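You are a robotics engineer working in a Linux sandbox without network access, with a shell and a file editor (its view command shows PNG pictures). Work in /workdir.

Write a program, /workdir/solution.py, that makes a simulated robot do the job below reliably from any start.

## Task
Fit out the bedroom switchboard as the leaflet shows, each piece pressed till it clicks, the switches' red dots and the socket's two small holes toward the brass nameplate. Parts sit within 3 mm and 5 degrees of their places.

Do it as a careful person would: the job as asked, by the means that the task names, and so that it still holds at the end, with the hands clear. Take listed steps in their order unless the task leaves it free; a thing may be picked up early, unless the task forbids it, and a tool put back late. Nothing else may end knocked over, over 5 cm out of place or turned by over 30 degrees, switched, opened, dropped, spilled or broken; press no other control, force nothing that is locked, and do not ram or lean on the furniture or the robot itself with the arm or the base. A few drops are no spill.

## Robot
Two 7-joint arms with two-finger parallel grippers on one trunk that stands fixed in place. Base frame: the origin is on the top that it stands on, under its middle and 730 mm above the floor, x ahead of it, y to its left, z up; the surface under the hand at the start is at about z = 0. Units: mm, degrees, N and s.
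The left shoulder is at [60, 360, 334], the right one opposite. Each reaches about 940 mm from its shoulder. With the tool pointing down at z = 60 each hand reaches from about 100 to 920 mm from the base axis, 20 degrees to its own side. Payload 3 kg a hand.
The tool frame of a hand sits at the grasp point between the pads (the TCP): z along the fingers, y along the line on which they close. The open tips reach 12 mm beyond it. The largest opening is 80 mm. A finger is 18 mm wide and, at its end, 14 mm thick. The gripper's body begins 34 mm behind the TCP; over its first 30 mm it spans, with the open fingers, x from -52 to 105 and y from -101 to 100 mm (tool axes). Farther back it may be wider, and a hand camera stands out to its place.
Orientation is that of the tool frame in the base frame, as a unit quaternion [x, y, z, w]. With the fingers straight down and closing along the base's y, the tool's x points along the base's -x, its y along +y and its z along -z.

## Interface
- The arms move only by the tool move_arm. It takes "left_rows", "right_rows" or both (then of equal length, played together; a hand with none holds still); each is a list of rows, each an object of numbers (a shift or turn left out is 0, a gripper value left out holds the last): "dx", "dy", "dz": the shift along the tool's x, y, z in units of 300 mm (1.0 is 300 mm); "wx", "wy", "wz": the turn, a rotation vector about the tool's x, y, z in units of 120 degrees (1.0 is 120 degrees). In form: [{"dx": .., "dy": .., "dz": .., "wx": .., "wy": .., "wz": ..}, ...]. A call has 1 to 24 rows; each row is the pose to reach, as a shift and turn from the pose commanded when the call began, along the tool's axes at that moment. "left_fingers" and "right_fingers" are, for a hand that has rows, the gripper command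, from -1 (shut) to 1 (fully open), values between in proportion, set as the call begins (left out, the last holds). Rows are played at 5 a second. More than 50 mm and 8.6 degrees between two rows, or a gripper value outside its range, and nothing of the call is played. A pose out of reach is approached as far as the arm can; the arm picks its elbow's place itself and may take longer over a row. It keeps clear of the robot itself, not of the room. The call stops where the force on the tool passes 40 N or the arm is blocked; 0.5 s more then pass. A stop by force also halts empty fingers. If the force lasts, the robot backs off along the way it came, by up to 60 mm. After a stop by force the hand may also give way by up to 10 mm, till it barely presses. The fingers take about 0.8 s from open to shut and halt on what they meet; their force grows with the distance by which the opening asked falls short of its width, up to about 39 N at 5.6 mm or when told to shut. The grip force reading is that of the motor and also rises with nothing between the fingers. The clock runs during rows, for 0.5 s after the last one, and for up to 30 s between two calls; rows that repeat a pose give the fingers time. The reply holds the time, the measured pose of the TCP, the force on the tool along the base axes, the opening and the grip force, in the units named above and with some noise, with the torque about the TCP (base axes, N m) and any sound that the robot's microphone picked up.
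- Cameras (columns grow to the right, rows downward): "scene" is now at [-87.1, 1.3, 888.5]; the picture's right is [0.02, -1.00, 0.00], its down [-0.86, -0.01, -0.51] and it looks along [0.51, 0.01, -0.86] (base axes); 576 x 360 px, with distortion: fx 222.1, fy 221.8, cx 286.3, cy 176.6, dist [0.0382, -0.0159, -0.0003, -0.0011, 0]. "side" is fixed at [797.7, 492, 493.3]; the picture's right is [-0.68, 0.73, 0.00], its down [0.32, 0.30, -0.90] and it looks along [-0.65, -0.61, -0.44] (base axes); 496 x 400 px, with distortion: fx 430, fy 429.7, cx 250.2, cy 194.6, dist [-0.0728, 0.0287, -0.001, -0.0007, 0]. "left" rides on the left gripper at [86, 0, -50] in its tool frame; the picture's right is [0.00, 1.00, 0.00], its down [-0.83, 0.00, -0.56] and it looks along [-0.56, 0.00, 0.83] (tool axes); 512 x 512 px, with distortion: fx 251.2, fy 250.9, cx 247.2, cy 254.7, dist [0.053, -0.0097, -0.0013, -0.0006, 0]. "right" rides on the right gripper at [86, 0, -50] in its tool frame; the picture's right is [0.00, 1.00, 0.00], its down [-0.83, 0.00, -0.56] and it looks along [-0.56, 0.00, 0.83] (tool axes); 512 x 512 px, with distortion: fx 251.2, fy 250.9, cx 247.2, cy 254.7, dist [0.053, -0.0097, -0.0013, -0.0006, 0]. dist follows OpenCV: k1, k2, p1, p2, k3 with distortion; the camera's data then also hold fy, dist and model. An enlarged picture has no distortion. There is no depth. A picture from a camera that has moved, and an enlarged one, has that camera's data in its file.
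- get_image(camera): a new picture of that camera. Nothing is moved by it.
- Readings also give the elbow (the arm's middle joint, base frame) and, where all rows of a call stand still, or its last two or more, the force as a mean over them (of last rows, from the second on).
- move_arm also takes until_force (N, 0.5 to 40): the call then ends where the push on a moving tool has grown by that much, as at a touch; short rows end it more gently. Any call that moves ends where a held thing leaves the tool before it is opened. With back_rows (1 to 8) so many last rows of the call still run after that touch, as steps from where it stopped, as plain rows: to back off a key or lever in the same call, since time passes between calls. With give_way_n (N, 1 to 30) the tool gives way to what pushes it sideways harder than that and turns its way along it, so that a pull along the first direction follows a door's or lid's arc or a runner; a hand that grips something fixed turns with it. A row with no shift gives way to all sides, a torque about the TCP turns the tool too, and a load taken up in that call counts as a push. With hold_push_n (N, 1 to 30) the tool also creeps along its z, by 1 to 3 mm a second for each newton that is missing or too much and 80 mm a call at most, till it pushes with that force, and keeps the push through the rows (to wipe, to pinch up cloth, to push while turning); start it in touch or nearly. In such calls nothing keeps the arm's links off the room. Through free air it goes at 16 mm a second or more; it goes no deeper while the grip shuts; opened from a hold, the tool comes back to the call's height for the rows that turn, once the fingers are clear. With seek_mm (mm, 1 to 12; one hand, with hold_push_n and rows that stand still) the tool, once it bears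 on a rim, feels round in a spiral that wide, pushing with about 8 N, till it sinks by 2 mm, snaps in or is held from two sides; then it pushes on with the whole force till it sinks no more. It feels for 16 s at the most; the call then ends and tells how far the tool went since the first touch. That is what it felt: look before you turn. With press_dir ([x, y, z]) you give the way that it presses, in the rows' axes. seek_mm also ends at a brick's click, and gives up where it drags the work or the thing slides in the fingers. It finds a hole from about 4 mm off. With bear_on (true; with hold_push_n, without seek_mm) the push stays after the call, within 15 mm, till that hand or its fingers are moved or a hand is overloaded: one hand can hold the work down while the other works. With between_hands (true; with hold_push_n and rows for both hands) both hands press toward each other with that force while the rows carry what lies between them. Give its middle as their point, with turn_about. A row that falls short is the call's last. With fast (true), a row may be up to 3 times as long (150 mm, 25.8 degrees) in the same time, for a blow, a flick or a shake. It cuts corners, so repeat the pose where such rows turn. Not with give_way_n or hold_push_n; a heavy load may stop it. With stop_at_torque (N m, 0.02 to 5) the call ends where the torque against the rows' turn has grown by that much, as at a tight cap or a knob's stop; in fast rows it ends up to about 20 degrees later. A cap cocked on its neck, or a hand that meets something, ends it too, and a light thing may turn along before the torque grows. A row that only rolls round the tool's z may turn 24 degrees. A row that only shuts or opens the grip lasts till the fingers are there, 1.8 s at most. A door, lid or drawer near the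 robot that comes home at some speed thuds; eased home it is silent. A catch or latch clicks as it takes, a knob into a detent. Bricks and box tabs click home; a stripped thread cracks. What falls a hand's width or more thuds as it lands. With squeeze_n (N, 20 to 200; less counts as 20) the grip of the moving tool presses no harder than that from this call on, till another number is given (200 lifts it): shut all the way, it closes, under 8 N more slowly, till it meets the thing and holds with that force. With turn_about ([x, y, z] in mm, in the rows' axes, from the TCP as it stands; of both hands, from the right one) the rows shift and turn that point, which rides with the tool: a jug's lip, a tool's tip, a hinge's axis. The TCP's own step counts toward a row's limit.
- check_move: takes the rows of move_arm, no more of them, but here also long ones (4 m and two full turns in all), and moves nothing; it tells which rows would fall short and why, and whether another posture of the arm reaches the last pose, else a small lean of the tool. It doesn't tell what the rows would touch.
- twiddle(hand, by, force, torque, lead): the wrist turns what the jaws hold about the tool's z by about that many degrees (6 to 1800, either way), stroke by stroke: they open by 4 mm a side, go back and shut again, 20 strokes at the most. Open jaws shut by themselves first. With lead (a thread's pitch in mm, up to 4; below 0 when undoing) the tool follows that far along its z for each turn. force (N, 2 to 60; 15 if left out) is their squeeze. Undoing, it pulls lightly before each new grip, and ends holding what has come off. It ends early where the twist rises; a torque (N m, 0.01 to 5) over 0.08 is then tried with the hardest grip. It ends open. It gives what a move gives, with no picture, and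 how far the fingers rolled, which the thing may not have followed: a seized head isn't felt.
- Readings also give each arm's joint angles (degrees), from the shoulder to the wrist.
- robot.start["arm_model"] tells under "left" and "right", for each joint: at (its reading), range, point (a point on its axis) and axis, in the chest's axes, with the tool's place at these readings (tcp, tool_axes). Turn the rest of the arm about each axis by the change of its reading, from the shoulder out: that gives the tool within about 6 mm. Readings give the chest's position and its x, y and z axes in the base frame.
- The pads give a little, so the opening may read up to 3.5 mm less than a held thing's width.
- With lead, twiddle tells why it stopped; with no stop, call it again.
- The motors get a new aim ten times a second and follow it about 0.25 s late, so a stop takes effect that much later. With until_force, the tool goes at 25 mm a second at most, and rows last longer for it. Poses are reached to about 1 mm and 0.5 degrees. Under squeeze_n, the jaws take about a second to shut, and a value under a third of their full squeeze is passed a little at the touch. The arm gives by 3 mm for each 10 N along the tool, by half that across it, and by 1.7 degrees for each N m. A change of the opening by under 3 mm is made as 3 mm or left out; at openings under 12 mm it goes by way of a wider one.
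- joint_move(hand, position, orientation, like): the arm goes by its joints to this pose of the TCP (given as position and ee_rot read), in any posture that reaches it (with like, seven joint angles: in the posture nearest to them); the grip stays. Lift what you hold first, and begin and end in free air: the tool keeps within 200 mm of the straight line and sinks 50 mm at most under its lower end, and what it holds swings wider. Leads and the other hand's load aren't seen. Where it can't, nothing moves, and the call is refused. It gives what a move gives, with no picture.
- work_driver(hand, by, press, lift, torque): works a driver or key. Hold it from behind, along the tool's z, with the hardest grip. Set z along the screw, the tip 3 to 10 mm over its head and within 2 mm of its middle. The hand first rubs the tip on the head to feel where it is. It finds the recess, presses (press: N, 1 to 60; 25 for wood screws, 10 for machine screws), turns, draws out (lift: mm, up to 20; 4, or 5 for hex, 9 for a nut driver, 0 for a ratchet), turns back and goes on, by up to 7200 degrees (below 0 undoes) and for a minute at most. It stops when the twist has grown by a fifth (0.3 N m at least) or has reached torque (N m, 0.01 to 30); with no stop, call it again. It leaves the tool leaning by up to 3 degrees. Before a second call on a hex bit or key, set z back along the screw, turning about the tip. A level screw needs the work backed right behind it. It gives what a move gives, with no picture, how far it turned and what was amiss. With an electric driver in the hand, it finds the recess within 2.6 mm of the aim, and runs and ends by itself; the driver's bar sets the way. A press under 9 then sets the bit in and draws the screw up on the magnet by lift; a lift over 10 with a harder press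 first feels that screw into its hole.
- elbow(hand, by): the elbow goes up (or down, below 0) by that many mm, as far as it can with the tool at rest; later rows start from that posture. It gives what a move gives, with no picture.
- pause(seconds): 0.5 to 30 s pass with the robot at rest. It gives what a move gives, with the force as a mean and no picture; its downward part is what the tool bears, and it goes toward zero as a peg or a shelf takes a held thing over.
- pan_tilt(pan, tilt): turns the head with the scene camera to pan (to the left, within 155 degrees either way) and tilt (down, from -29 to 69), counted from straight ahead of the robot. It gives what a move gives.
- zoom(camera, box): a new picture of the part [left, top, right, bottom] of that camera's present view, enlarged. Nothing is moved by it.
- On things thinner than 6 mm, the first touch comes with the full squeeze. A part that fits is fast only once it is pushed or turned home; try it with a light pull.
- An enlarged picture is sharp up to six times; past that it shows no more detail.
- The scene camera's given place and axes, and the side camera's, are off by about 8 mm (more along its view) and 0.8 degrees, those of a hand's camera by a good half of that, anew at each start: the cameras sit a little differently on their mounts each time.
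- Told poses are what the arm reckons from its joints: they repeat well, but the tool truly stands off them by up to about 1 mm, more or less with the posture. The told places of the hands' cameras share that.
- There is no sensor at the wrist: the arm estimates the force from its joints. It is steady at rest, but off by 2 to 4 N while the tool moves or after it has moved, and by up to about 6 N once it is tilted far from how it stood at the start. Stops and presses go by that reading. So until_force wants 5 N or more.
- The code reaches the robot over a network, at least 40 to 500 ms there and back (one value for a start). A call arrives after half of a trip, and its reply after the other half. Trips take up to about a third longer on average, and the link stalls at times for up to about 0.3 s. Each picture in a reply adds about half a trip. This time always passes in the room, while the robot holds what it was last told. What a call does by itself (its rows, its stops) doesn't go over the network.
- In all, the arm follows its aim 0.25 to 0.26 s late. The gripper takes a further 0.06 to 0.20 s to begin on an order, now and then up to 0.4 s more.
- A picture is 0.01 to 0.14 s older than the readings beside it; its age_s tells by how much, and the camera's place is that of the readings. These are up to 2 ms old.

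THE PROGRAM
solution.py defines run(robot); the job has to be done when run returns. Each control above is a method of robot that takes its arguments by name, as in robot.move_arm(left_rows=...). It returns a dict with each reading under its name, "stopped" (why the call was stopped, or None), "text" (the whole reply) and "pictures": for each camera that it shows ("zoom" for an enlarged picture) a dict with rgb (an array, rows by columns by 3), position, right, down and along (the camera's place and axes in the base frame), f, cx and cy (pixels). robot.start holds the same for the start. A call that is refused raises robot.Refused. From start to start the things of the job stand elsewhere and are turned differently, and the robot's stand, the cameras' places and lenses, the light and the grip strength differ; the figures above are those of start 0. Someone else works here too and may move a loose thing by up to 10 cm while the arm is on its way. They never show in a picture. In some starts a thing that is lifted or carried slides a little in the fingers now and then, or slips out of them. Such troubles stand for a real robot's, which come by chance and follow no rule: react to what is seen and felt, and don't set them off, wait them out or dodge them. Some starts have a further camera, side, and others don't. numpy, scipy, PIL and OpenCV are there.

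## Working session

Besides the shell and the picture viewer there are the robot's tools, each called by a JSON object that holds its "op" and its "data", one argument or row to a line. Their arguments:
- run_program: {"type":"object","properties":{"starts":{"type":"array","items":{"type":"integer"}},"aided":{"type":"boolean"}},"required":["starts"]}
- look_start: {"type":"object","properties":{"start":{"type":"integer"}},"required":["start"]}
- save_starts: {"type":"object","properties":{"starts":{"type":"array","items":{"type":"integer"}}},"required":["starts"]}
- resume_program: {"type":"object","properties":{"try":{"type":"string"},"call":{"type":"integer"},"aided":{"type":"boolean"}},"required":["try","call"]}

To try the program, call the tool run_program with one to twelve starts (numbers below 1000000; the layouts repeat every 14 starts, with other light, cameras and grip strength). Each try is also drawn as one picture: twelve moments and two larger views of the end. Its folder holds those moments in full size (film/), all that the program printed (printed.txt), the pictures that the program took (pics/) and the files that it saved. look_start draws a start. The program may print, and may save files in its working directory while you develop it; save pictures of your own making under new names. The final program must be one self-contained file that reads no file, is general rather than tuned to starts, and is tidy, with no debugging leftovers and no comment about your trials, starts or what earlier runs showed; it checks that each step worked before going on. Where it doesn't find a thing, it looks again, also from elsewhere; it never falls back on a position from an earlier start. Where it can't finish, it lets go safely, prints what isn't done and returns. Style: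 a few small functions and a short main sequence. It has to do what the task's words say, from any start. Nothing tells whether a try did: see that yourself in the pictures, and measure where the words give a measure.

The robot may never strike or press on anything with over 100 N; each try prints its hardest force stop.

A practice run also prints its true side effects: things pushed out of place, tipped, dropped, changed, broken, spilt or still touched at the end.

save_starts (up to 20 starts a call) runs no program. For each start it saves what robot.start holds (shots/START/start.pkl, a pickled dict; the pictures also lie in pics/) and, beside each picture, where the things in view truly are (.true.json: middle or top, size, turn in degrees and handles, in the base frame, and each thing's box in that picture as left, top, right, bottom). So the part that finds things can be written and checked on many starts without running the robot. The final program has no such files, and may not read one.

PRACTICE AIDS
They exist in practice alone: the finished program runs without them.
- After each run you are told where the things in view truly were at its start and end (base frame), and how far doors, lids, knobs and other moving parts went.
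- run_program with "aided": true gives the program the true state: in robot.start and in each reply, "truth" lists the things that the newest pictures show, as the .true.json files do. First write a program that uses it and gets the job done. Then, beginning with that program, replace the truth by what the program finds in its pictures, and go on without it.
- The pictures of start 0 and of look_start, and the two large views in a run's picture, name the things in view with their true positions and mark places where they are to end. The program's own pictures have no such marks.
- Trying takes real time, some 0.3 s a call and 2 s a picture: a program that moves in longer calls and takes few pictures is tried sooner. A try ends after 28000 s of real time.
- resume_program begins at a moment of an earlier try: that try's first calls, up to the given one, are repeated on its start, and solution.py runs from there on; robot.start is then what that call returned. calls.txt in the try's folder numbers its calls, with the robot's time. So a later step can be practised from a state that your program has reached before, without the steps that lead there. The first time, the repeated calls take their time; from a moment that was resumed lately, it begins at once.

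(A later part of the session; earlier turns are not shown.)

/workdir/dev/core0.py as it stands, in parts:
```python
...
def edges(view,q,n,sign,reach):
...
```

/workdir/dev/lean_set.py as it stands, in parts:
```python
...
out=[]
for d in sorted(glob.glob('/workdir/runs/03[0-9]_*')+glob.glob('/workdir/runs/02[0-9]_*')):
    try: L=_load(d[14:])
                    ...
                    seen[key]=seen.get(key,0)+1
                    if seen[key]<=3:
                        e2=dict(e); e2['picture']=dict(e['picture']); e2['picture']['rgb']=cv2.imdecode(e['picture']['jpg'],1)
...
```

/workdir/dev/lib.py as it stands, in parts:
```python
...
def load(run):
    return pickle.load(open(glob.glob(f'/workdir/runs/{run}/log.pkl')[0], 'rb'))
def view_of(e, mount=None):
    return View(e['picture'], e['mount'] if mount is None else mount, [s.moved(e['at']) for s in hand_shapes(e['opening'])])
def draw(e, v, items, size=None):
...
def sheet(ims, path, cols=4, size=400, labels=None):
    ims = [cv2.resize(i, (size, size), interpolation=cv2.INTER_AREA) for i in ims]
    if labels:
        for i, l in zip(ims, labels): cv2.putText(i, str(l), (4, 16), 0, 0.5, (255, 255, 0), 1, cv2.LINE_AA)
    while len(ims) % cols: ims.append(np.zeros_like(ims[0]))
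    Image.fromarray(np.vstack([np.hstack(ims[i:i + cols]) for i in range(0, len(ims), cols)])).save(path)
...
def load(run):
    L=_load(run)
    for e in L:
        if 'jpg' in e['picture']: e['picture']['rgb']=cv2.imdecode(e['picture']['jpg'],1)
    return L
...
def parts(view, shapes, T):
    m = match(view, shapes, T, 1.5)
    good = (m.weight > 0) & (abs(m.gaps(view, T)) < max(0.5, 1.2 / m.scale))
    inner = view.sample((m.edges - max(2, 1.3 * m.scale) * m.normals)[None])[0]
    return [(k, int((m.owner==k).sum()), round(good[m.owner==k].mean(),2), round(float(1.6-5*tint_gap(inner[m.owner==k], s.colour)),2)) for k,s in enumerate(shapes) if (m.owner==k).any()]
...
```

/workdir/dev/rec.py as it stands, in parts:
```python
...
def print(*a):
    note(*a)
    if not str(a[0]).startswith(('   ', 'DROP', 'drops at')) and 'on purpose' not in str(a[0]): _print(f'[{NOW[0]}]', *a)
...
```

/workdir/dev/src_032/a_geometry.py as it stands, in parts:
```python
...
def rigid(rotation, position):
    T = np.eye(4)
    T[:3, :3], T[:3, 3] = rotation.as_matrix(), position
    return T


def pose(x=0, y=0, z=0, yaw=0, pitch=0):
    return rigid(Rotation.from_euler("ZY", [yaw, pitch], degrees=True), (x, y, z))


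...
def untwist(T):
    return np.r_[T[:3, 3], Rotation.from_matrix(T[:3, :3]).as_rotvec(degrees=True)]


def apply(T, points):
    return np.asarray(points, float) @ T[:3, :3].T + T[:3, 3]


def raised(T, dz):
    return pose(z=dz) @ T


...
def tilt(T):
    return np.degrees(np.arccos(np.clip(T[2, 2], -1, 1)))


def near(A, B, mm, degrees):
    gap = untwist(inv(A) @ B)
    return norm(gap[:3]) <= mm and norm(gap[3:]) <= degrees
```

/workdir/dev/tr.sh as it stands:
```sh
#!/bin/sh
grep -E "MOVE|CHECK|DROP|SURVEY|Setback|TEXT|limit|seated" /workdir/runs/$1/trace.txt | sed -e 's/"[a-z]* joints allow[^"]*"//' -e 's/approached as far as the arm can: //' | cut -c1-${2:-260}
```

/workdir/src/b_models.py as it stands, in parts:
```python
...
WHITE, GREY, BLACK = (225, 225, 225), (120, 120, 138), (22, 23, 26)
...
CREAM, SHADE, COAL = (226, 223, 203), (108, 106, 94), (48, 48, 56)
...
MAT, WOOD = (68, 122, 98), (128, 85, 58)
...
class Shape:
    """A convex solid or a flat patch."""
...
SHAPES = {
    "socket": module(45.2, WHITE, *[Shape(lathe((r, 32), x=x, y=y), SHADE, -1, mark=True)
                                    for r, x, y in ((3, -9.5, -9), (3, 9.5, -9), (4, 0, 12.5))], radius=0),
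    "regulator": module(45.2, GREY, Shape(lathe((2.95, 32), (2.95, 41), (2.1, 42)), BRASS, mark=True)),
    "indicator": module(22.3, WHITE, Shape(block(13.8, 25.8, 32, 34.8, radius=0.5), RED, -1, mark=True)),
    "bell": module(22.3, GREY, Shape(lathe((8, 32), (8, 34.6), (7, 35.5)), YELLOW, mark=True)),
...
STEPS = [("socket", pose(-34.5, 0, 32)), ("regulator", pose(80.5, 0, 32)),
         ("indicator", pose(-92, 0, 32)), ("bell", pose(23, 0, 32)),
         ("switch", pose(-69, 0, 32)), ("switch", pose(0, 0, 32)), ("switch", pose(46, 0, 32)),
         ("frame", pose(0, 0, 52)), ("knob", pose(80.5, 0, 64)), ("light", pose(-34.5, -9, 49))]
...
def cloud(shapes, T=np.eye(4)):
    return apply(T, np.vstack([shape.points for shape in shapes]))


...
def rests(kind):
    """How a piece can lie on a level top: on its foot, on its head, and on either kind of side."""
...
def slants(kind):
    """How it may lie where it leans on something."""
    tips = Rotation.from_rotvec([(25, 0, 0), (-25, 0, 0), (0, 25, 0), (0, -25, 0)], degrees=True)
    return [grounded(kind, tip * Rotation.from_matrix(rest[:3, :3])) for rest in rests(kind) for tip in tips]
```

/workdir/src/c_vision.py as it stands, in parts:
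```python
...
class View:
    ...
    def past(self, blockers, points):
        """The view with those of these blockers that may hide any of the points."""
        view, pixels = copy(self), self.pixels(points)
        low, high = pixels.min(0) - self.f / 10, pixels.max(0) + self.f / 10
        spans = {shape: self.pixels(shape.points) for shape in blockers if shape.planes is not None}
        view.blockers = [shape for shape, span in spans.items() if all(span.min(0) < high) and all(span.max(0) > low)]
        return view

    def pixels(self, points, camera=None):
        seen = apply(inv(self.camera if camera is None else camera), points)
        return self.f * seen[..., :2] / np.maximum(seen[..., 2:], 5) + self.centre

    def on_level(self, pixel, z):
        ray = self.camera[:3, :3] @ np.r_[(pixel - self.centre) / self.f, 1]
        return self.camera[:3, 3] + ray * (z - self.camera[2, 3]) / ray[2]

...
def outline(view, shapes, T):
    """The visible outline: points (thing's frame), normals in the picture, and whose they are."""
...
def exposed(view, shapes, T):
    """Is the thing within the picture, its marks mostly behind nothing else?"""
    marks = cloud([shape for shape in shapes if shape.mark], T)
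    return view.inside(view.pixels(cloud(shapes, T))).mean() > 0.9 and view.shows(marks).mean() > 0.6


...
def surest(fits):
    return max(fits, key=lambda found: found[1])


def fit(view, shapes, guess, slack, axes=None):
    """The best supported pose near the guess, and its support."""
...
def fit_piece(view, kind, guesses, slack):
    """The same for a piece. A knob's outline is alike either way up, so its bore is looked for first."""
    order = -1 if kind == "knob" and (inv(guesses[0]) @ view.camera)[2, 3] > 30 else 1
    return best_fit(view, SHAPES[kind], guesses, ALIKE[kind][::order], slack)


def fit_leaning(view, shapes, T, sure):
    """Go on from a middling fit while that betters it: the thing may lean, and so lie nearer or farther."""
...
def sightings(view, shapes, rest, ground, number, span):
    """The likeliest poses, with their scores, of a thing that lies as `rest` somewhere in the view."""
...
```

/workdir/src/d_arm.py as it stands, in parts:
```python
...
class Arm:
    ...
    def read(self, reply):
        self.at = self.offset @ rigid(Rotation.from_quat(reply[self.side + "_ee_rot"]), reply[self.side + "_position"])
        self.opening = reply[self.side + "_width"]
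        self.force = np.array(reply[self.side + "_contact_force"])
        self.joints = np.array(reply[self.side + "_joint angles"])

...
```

View /tmp/raw.png

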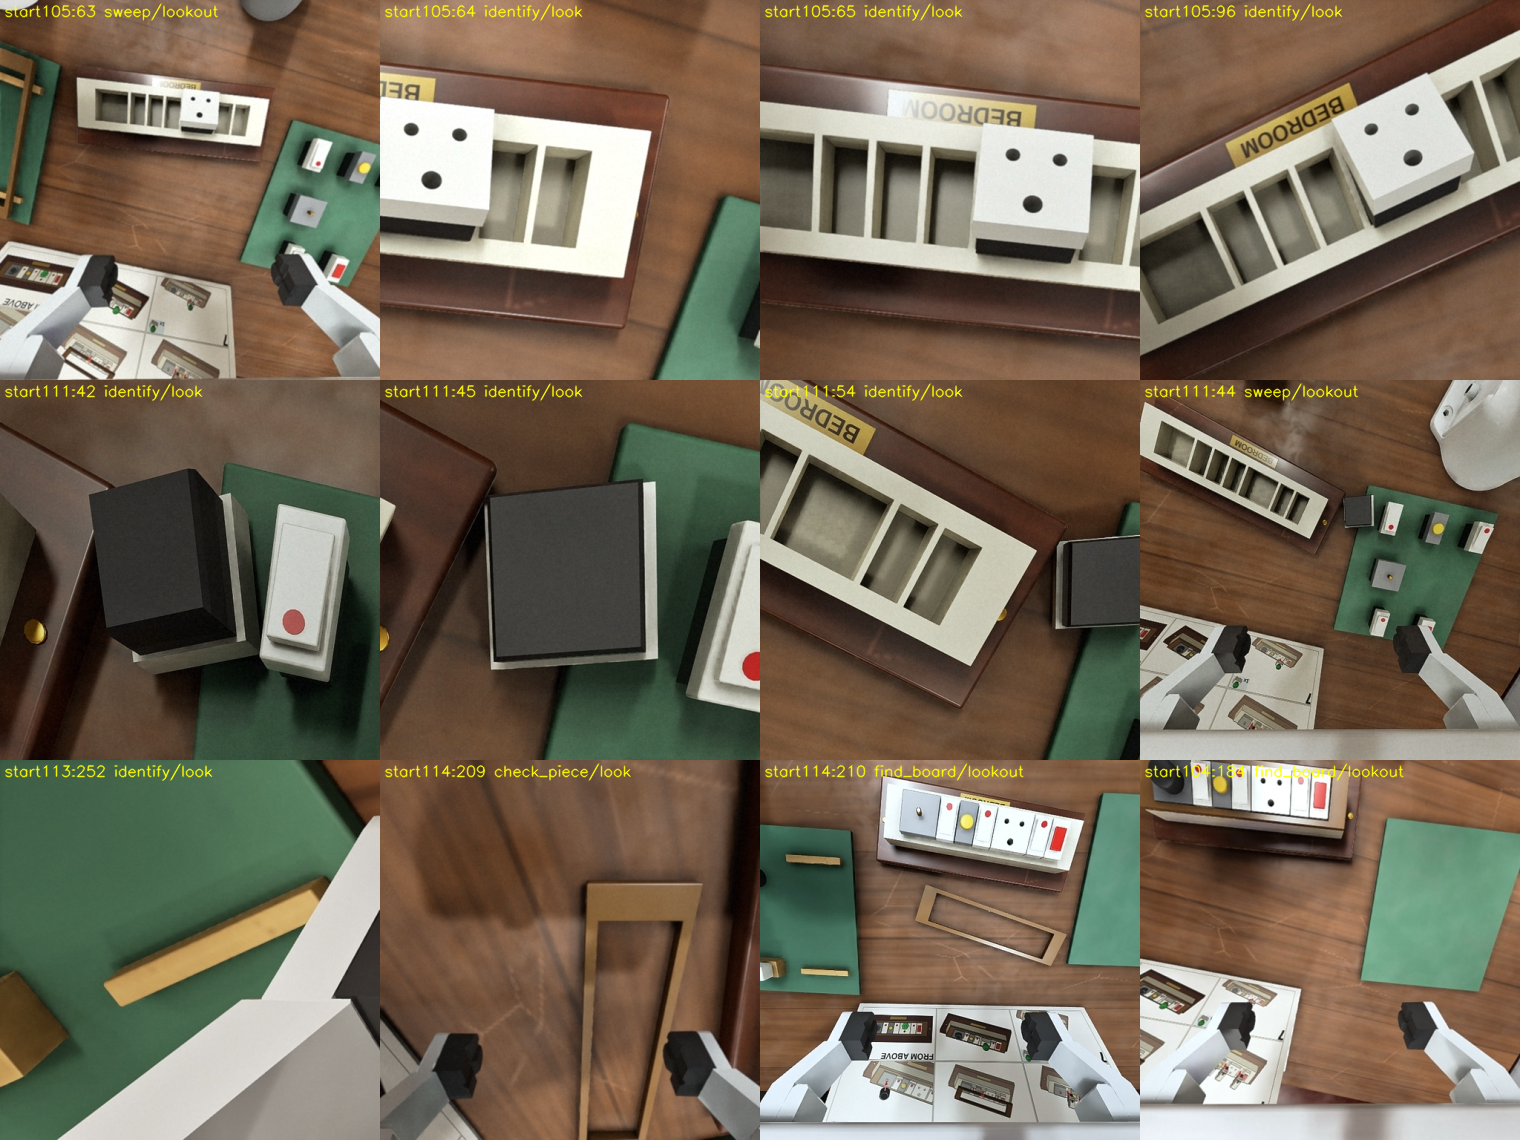

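```bash
cd /workdir; cat > dev/p105.py <<'E'
exec(open('/workdir/dev/lib.py').read())
ims=[];lab=[]
for run,ns,c,yaw,tl in (('033_start105',(65,96),(203,-52,59),-81,28),('033_start111',(42,45),(213,199,23),-161,165)):
    L=load(run); S=SHAPES['socket']
    for n in ns:
        e=L[n]; v=view_of(e); v.blockers+=[Shape(p,BLACK) for p in e['fits'][0]['blockers']]
        best=[]
        for ax in range(0,360,90 if tl<90 else 45):
            R=Rotation.from_euler('Z',yaw,degrees=True)*Rotation.from_rotvec((tl if tl<90 else 15)*np.array([np.cos(np.radians(ax)),np.sin(np.radians(ax)),0]),degrees=True)*Rotation.from_euler('x',0 if tl<90 else 180,degrees=True)
            T=rigid(R,np.array(c)-R.apply((0,0,16))); best.append(fit(v,S,T,(4,4,4,4,4,4)))
        T,s=surest(best); print(run,n,round(s,2),T[:3,3],round(tilt(T)),parts(v,S,T))
        if tl<90: print('  in board frame',untwist(inv(pose(209,-86,0,-81)@STEPS[0][1])@T))
        ims.append(draw(e,v,[(S,T)],500)); lab.append(f'{n} {s:.2f}')
    if run.endswith('105'):
        v=view_of(L[63]); print('column', [v.on_level(np.array(p)*512/380,0).round() for p in ((228,10),(255,32),(280,10),(100,0))])
sheet(ims,'/tmp/a.png',4,450,lab)
E
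python3 dev/p105.py; dev/tr.sh 033_start111 200 | grep SURVEY; awk -F'[][ ]' '$2>=636 && $2<=665' runs/033_start113/trace.txt | cut -c1-220
```

```text
033_start105 65 0.96 [209.09 -50.83  44.22] 27 [(0, 24, np.float64(1.0), 1.37), (1, 87, np.float64(0.92), 1.58), (2, 16, np.float64(1.0), 1.57), (3, 16, np.float64(1.0), 1.58), (4, 16, np.float64(1.0), 1.58)]
  in board frame [-0.22  5.59 12.22 27.09 -0.08 -0.11]
033_start105 96 0.95 [209.09 -50.98  44.46] 27 [(0, 24, np.float64(0.88), 1.43), (1, 82, np.float64(0.94), 1.58), (2, 16, np.float64(1.0), 1.58), (3, 16, np.float64(1.0), 1.59), (4, 16, np.float64(1.0), 1.58)]
  in board frame [-0.08  5.57 12.46 26.92 -0.16 -0.08]
column [array([ 50., -47.,   0.]), array([65., -1.,  0.]), array([31., 24.,  0.]), array([  84., -224.,    0.])]
033_start111 42 0.98 [213.75 195.24  38.25] 165 [(0, 108, np.float64(0.98), 1.46), (1, 59, np.float64(0.98), 1.37)]
033_start111 45 0.99 [214.42 194.69  38.68] 166 [(0, 124, np.float64(0.98), 1.5), (1, 100, np.float64(1.0), 1.51)]
[46 t124] SURVEY 45s v0-23 socket [289 372  24] t0 (true t0 off 2)
[112 t274] SURVEY 95s v27-55 socket [238  94  83] t174 (true t165 off 124)
[179 t515] SURVEY 151s v58-89  MISSING ['socket'] [('socket', (213.0, 199.0, 23.0), 165)]
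[219 t694] SURVEY 32s v90-116 socket [ 518 -133   40] t92 (true t165 off 451)
[275 t842] SURVEY 151s v117-151  MISSING ['socket'] [('socket', (213.0, 199.0, 23.0), 165)]
[331 t1076] SURVEY 163s v152-183  MISSING ['socket'] [('socket', (213.0, 199.0, 23.0), 165)]
[370 t1256] SURVEY 31s v184-209 socket [ 517 -133   40] t93 (true t165 off 450)
[427 t1408] SURVEY 163s v210-243  MISSING ['socket'] [('socket', (213.0, 199.0, 23.0), 165)]
[483 t1644] SURVEY 170s v244-275  MISSING ['socket'] [('socket', (213.0, 199.0, 23.0), 165)]
[524 t1828] SURVEY 30s v276-301 socket [ 512 -134   41] t98 (true t165 off 448)
[636 t1198] SURVEY 7s v186-199 light [465  29  13] t88 (true t88 off 1)
[636 t1198] MOVE light [456.5  -3.7  11.6] left w64.08493321124102 yaw 21 lean -18 -> [380.2  -1.5  11.6] 122 lean -18 tilt 88>88 0s [16 14] [-33 -17]
[640 t1205]   v200 check_piece/look light sure 1.00 moved [0.2 0.2 0.3 0.1 0.5 0.3] at [456.7  -3.5  11.9] -8.3
[642 t1208]   v201 check_piece/look light sure 0.96 moved [-0.1  0.1  0.1 -0.   0.  -0.4] at [456.6  -3.5  11.9] -7.6
[646 t1214]     stopped: row 4 (left hand): the held thing left the tool | heard: None [466.7, 29.0, 146.2] [1.0, -0.5, 0.0] 0.0
[646 t1214] Setback: the left hand did not arrive (stopped in row 4 (left hand): the held thing left the tool; the commanded pose is now the measured one).
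```

View /tmp/a.png

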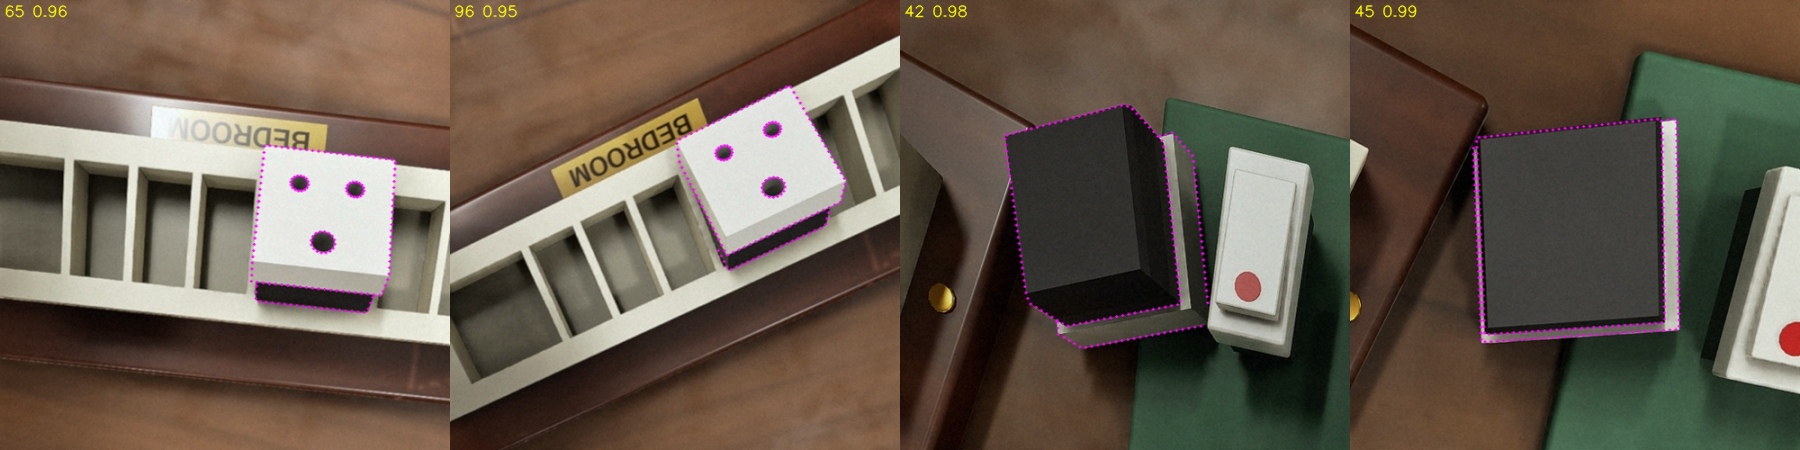

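```bash
cd /workdir; sed -i "s#sorted(glob.glob('/workdir/runs/03\[0-9\]_\*')+glob.glob('/workdir/runs/02\[0-9\]_\*'))#sorted(glob.glob('/workdir/runs/03[0-9]_*')+glob.glob('/workdir/runs/02[0-9]_*'))#; s/if seen\[key\]<=3/if seen[key]<=3 and not d.endswith('030_start74')/" dev/lean_set.py; python3 dev/lean_set.py | wc -l; cat > dev/lean4.py <<'E'
exec(open('/workdir/dev/lib.py').read())
S=pickle.load(open('/tmp/lean_set.pkl','rb'))
for run,n,kind,t,e in S[int(sys.argv[1])::2]:
    v=view_of(e); v.blockers+=[Shape(p,BLACK) for p in e['block']]; shapes=SHAPES[kind]
    z=t['centre'][2]; level,ground=(55,CREAM) if z>55 else (0,WOOD) if n%2 else (8,MAT)
    c0=cloud(shapes); c0=(c0.min(0)+c0.max(0))/2
    ok=lambda T: norm(apply(T,c0)-t['centre'])<6 and abs(tilt(T)-t['tilt'])<7
    px=lambda p: v.pixels(np.array([p]))[0]
    t0=time.time(); seen=sorted([o for lie in rests(kind)+slants(kind) for o in sightings(v,shapes,raised(lie,level),ground,2,360)],key=lambda o:-o[0]); t1=time.time()
    out=[]
    for k,(s,T) in enumerate([o for o in seen if exposed(v,shapes,o[1])][:14]):
        at=norm(px(apply(T,c0))-px(t['centre']))<50
        F=fit_piece(v,kind,[T],(4,)*6); G=fit_leaning(v,shapes,F[0],max(F[1],.36)) if at else F
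        out.append(('' if at else '-')+f"{G[1]*10:.0f}"+'*'*int(ok(G[0])))
    print(run,n,kind,t['tilt'],f'{t1-t0:.0f}s {time.time()-t1:.0f}s ncc {seen[0][0]:.2f}',*out,flush=True)
E
(OMP_NUM_THREADS=1 timeout 570 python3 dev/lean4.py 0 > /tmp/l0.txt 2>&1 &  OMP_NUM_THREADS=1 timeout 570 python3 dev/lean4.py 1 > /tmp/l1.txt 2>&1; wait); cat /tmp/l0.txt /tmp/l1.txt | sort
```

```text
27
020_start40 113 switch 105 7s 18s ncc 0.72 9* 9* 9* 4 9* 9* 4 5 4 4 6 4 9* 4
020_start40 71 switch 105 7s 18s ncc 0.70 8* 8* 8* 5 4 8* 5 8* 5 -4 5 8* 4 4
020_start40 90 switch 105 7s 17s ncc 0.62 -6 5 5 4 8 6 4 -2 5 5 4 4 4 -2
021_start49 70 regulator 13 6s 0s ncc 0.47 -2 10*
030_start73 109 light 111 5s 7s ncc 0.74 9* 5 7 9* 5 -3 5 4 -2 -2 -2 -2 -2 -2
032_start100 45 socket 101 7s 14s ncc 0.76 9* 7 9* 9* 6 7 7 -4 4 9* -3 5 -5 -4
032_start92 82 indicator 94 6s 16s ncc 0.65 8* 7 8* -5 -3 -3 8* 6 5 7* 6 -3 -5 -3
032_start93 234 light 122 4s 17s ncc 0.77 5 5 10* 6 -2 -2 5 9* 6 6 -2 5 6 4
032_start93 237 light 122 4s 19s ncc 0.73 6 10* 6 10* 5 5* -2 -2 5 5 5 6 -2 -2
032_start93 268 light 122 4s 14s ncc 0.80 5 -2 -2 10* 6 6 4 -3 -3 5 5 6* 4 6
032_start96 122 regulator 28 29s 9s ncc 0.59 9* 9* 9* 9* 9* 6 4 4 4 4 4 4 6 6
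032_start96 86 regulator 28 29s 10s ncc 0.60 10* 10* 10* 10* 5 5 5 5 6 5 -2 5 -4 -2
032_start96 89 regulator 28 21s 13s ncc 0.63 9* 9* 9* 9* 4 4 6 6 7 4 6 6 6 6
033_start104 87 switch 71 6s 15s ncc 0.65 7* 4 5 5 4 4 5 -2 7* 5 4 4 4 -3
033_start105 65 socket 28 29s 2s ncc 0.59 -2 -2 4 4 10* -5 10* -4 -4 -2
033_start105 68 socket 28 22s 0s ncc 0.58 -2 -3 10* 10* 10* 10* -2 -2
033_start105 96 socket 28 28s 1s ncc 0.57 -4 -4 -3 -4 -3 -2 -2 -2 -2 -2 -2 -2 -2 -7
033_start111 42 socket 165 10s 4s ncc 0.57 -2 -2 -3 -2 -3 -2 -2 4 4 -2 -2 -2 4 4
033_start111 45 socket 165 6s 6s ncc 0.50 -2 -2 4 4 4 4 4 -1 -1 -2 -2 -2 -1 -2
033_start111 48 socket 165 7s 2s ncc 0.51 -2 -2 -2 -2 -1 -1 -1 4
033_start112 305 light 96 4s 17s ncc 0.83 10* 7* 8* 10* 10* 9* 10* 7 7 6 5 5 4 4
033_start113 208 light 110 4s 3s ncc 0.67 -2 -3 5 -2 4 -1 -2 -2 4 -2 -2 -2 -3 -3
033_start113 214 light 110 5s 11s ncc 0.44 4 -3 4 4 9* 7 -2 -2 -3 4 -2 -2 4
033_start113 221 light 110 5s 15s ncc 0.51 4 4 5 4 -2 4 4 4 5* 7 5* -3 4 -2
033_start114 58 switch 18 6s 2s ncc 0.58 -4 10* 4 -2 -4 -5 -3 -1 10* -2 -3 10* -2 4
033_start114 77 switch 18 5s 3s ncc 0.64 10* 4 -5 -3 -4 4 -2 -0 10* 4 4 -2 -0 -2
033_start114 95 switch 18 6s 4s ncc 0.74 9* 9* -2 9* -3 4 -2 9* -2 4* -2 4 -2 4
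```

```bash
cd /workdir; cat > dev/lean5.py <<'E'
exec(open('/workdir/dev/lib.py').read())
S=pickle.load(open('/tmp/lean_set.pkl','rb'))
ims=[];lab=[]
for run,n,kind,t,e in S:
    if run[4:] not in ('start111',) and (run[4:],n)!=('start105',96): continue
    v=view_of(e); v.blockers+=[Shape(p,BLACK) for p in e['block']]; shapes=SHAPES[kind]
    level,ground=(55,CREAM) if '105' in run else (0,WOOD)
    for lie in rests(kind):
        s,T=sightings(v,shapes,raised(lie,level),ground,2,360)[0]
        ims.append(draw(e,v,[(shapes,T)],360)); lab.append(f'{n} t{tilt(lie):.0f} {s:.2f}')
sheet(ims,'/tmp/a.png',4,330,lab)
E
python3 dev/lean5.py
```

```text
(no output)
```

View /tmp/a.png

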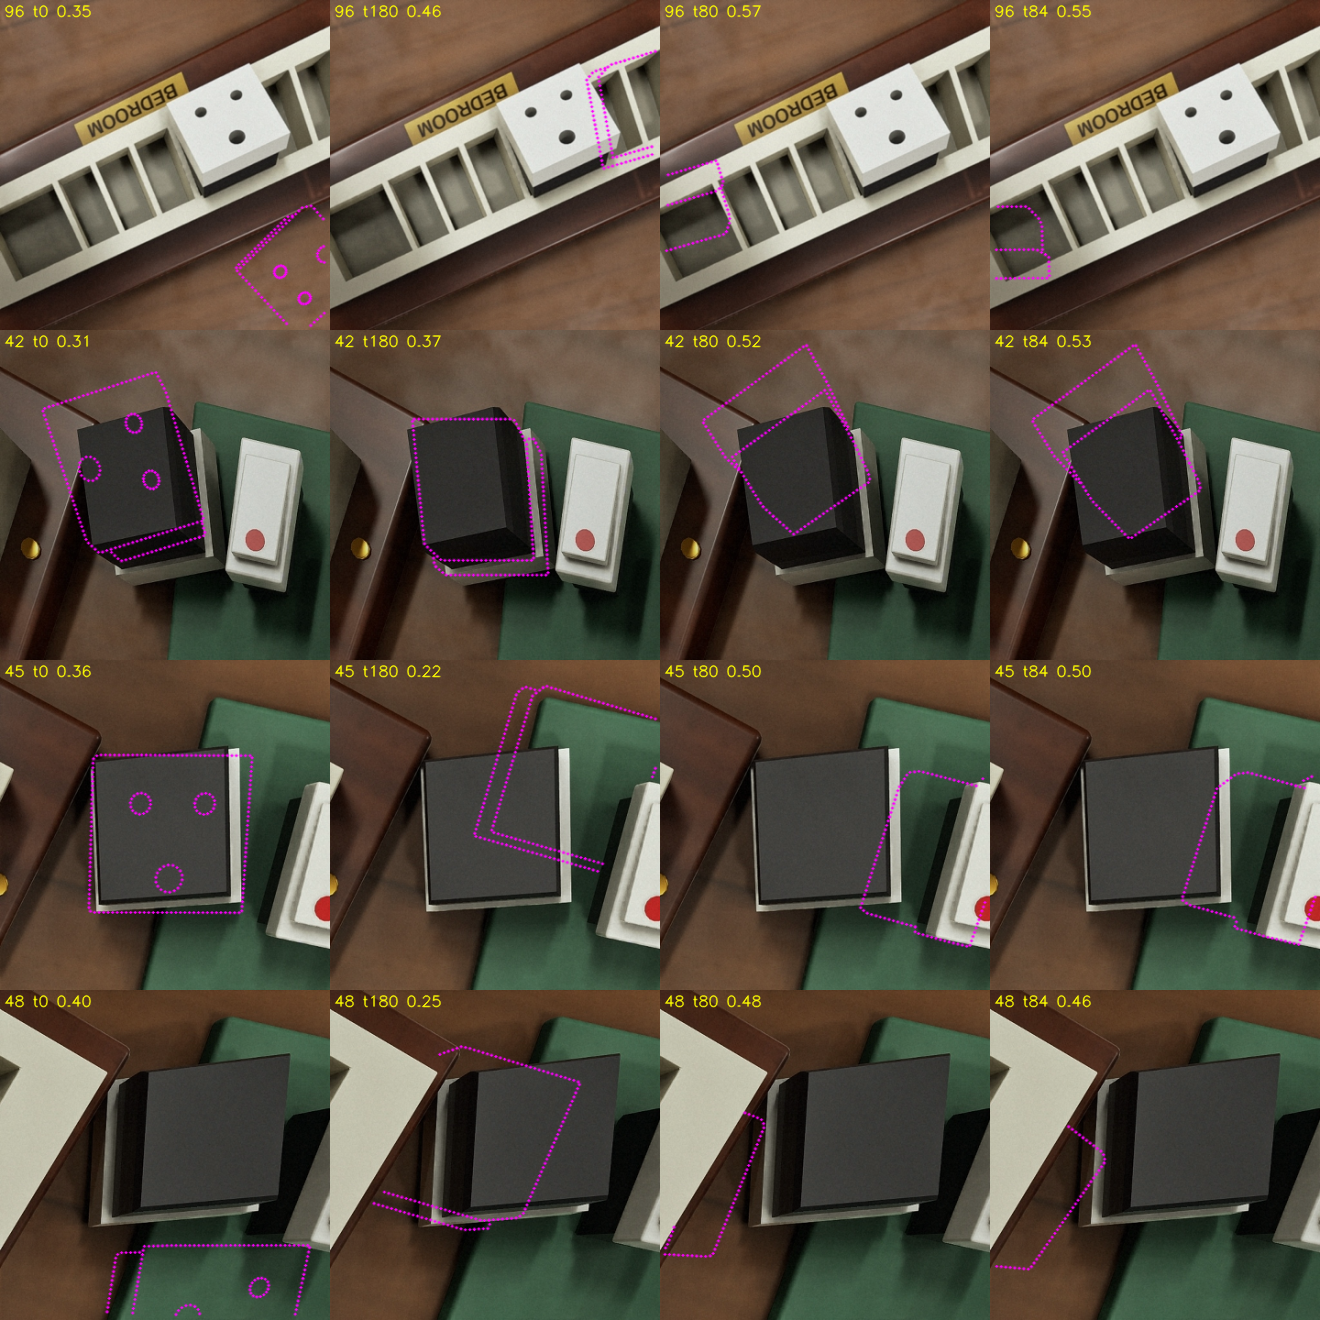

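```bash
cd /workdir; cat > dev/edge_proto.py <<'E'
def edge_maps(view, shrink):
    """For each of twelve directions, how well an edge across it is seen at or next to each coarse pixel."""
    slopes = np.dstack([cv2.Sobel(view.image, -1, *order)[..., None].swapaxes(2, 3) for order in ((1, 0), (0, 1))]) / 4
    strength, maps = norm(slopes, axis=(2, 3)), []
    for angle in np.radians(range(0, 180, 15)):
        across = norm(np.cos(angle) * slopes[:, :, 0] + np.sin(angle) * slopes[:, :, 1], axis=2)
        merit = np.float32(across / (across + 0.06) * (across / (strength + 1e-6)) ** 8)
        merit = cv2.dilate(merit, np.ones((int(SPREAD * shrink) | 1,) * 2))
        maps.append(cv2.GaussianBlur(cv2.resize(merit, None, fx=1 / shrink, fy=1 / shrink, interpolation=cv2.INTER_AREA), (0, 0), BLUR))
    return np.array(maps)

SPREAD, BLUR, MM, BASE = 1.2, 0.6, 2, 0.35

def any_way_up(view, shapes, z, number):
    """The poses, in any attitude and with their middle at that height, whose outline meets the most edges."""
    centre, bare = cloud(shapes).mean(0), view.past([], cloud(shapes))
    pixel = np.array(view.image.shape[1::-1]) / 2
    spot = view.on_level(pixel, z)
    shrink = MM * view.f / apply(inv(view.camera), spot)[2]
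    maps = edge_maps(view, shrink)
    size, pad = maps.shape[1], 30
    windows = np.lib.stride_tricks.sliding_window_view(np.pad(maps - BASE, ((0, 0), (pad, pad), (pad, pad)), constant_values=-BASE), (size, size), (1, 2))
    found = []
    k = np.arange(300) + 0.5
    for a, b in zip(np.degrees(np.arccos(1 - k / 150)), 137.508 * k):
        turn = Rotation.from_matrix(view.camera[:3, :3]) * Rotation.from_euler("YZ", [a, b], degrees=True)
        T = rigid(turn, spot - turn.apply(centre))
        points, normals, _ = outline(bare, shapes, T)
        step = max(1, round(shrink * 3 / MM / 7))
        offsets = (view.pixels(apply(T, points[::step])) - pixel) @ (1, 1j) / shrink
        angles = np.degrees(np.angle(normals[::step] @ (1, 1j)))
        for roll in range(0, 360, 12):
            turned = offsets * np.exp(1j * np.radians(roll)) + pad * (1 + 1j)
            score = windows[np.int32(np.round((angles + roll) / 15)) % 12, np.int32(turned.imag.round()), np.int32(turned.real.round())].sum(0)
            row, column = np.unravel_index(score.argmax(), score.shape)
            found.append((score[row, column], row, column, roll, turn))
    out = []
    for score, row, column, roll, turn in sorted(found, key=lambda o: -o[0]):
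        turn = Rotation.from_rotvec(roll * view.camera[:3, 2], degrees=True) * turn
        T = rigid(turn, view.on_level(shrink * (np.array([column, row]) + 0.5), z) - turn.apply(centre))
        if not any(near(T, U, 12, 20) for _, U in out):
            out.append((score, T))
        if len(out) == number: break
    return out
E
cat > dev/lean6.py <<'E'
exec(open('/workdir/dev/lib.py').read()); exec(open('/workdir/dev/edge_proto.py').read())
if len(sys.argv)>2: exec(sys.argv[2])
S=pickle.load(open('/tmp/lean_set.pkl','rb'))
for run,n,kind,t,e in S[int(sys.argv[1])::2]:
    v=view_of(e); v.blockers+=[Shape(p,BLACK) for p in e['block']]; shapes=SHAPES[kind]
    z=t['centre'][2]; level=68 if z>55 else 24
    c0=cloud(shapes); c0=(c0.min(0)+c0.max(0))/2
    ok=lambda T: norm(apply(T,c0)-t['centre'])<6 and abs(tilt(T)-t['tilt'])<7
    px=lambda p: v.pixels(np.array([p]))[0]
    t0=time.time(); seen=any_way_up(v,shapes,level,8); t1=time.time()
    out=[]
    for k,(s,T) in enumerate(seen):
        at=norm(px(apply(T,c0))-px(t['centre']))<50
        F=fit_piece(v,kind,[T],(3,3,4,4,4,4)); G=fit_leaning(v,shapes,*F) if at else F
        out.append(('' if at else '-')+f"{G[1]*10:.0f}"+'*'*int(ok(G[0])))
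    print(run,n,kind,t['tilt'],f'{t1-t0:.0f}s {time.time()-t1:.0f}s top {seen[0][0]:.1f}',*out,flush=True)
E
(OMP_NUM_THREADS=1 timeout 570 python3 dev/lean6.py 0 > /tmp/l0.txt 2>&1 &  OMP_NUM_THREADS=1 timeout 570 python3 dev/lean6.py 1 > /tmp/l1.txt 2>&1; wait); cat /tmp/l0.txt /tmp/l1.txt | sort
```

```text
                         ~~~~~~~~~~^^^^^^^^^^^^^^^^^^
    t0=time.time(); seen=any_way_up(v,shapes,level,8); t1=time.time()
  File "/workdir/dev/lean6.py", line 10, in <module>
  File "<string>", line 34, in any_way_up
020_start40 113 switch 105 1s 6s top 23.7 9* 9* 9* 9* 9* 9* -1 2
020_start40 71 switch 105 1s 9s top 18.6 8* 8* 8* 8* 6 3 6 -3
020_start40 90 switch 105 1s 14s top 15.9 8 8 8 -2 3 8 8 8
021_start49 70 regulator 13 1s 6s top 32.0 9 8 10* 9* 10* 10* 7 9
030_start73 109 light 111 1s 4s top 16.8 3 3 4* 7 3 3 4 3
032_start100 45 socket 101 1s 7s top 19.0 6* 3 2 3 4 4 4 -2
032_start92 82 indicator 94 1s 6s top 29.0 2 1 2 2 8* 3 2 8*
032_start93 234 light 122 1s 10s top 21.3 5 9* 6 3 9* 9* 3 7*
032_start93 237 light 122 1s 3s top 21.0 10* 9* 10* 10* 9* 9* -5 -4
032_start93 268 light 122 1s 5s top 21.8 9* 9* 10* 9* 9* 10* 9* 10*
032_start96 122 regulator 28 2s 6s top 30.3 6 9* 9* 6 4 -4 2 4
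032_start96 86 regulator 28 2s 6s top 26.4 -5 6 -4 8 -4 5 3 4
032_start96 89 regulator 28 1s 5s top 15.9 9* -5 -3 6 3 6 7 4
033_start104 87 switch 71 1s 0s top 13.4 -1 -3 -1 2 -3 -1 -3 -2
033_start105 65 socket 28 2s 0s top 36.5 -4 -3 -3 -5 -5 -5 -3 -4
033_start105 68 socket 28 1s 0s top 23.0 -3 -4 -6 -5 -4 -3 -5 -2
033_start105 96 socket 28 3s 3s top 38.7 6 -5 -3 -3 7 -3 -5 3*
033_start111 42 socket 165 2s 18s top 21.4 10* 6 7 6 7 6 3 5
033_start111 45 socket 165 1s 5s top 33.8 10* 10* 5 10* 3 7 -2 3
033_start111 48 socket 165 1s 10s top 32.1 8 9 9 9 -2 -2 9 -3
033_start112 305 light 96 1s 12s top 28.3 9* 10* 10* 8* 7 7 10* 8*
033_start113 208 light 110 1s 3s top 21.1 10* 9* 10* 9* 10* 9* 9* 9*
033_start113 214 light 110 1s 10s top 14.2 9* 9* 9* 9* 9* 7 7 8*
033_start114 58 switch 18 1s 1s top 22.9 2 3* 2 3 10* 2 3 1
033_start114 95 switch 18 1s 0s top 11.2 3 3 3 -2 2 2 -4 3
IndexError: index 61 is out of bounds for axis 1 with size 61
Traceback (most recent call last):
```

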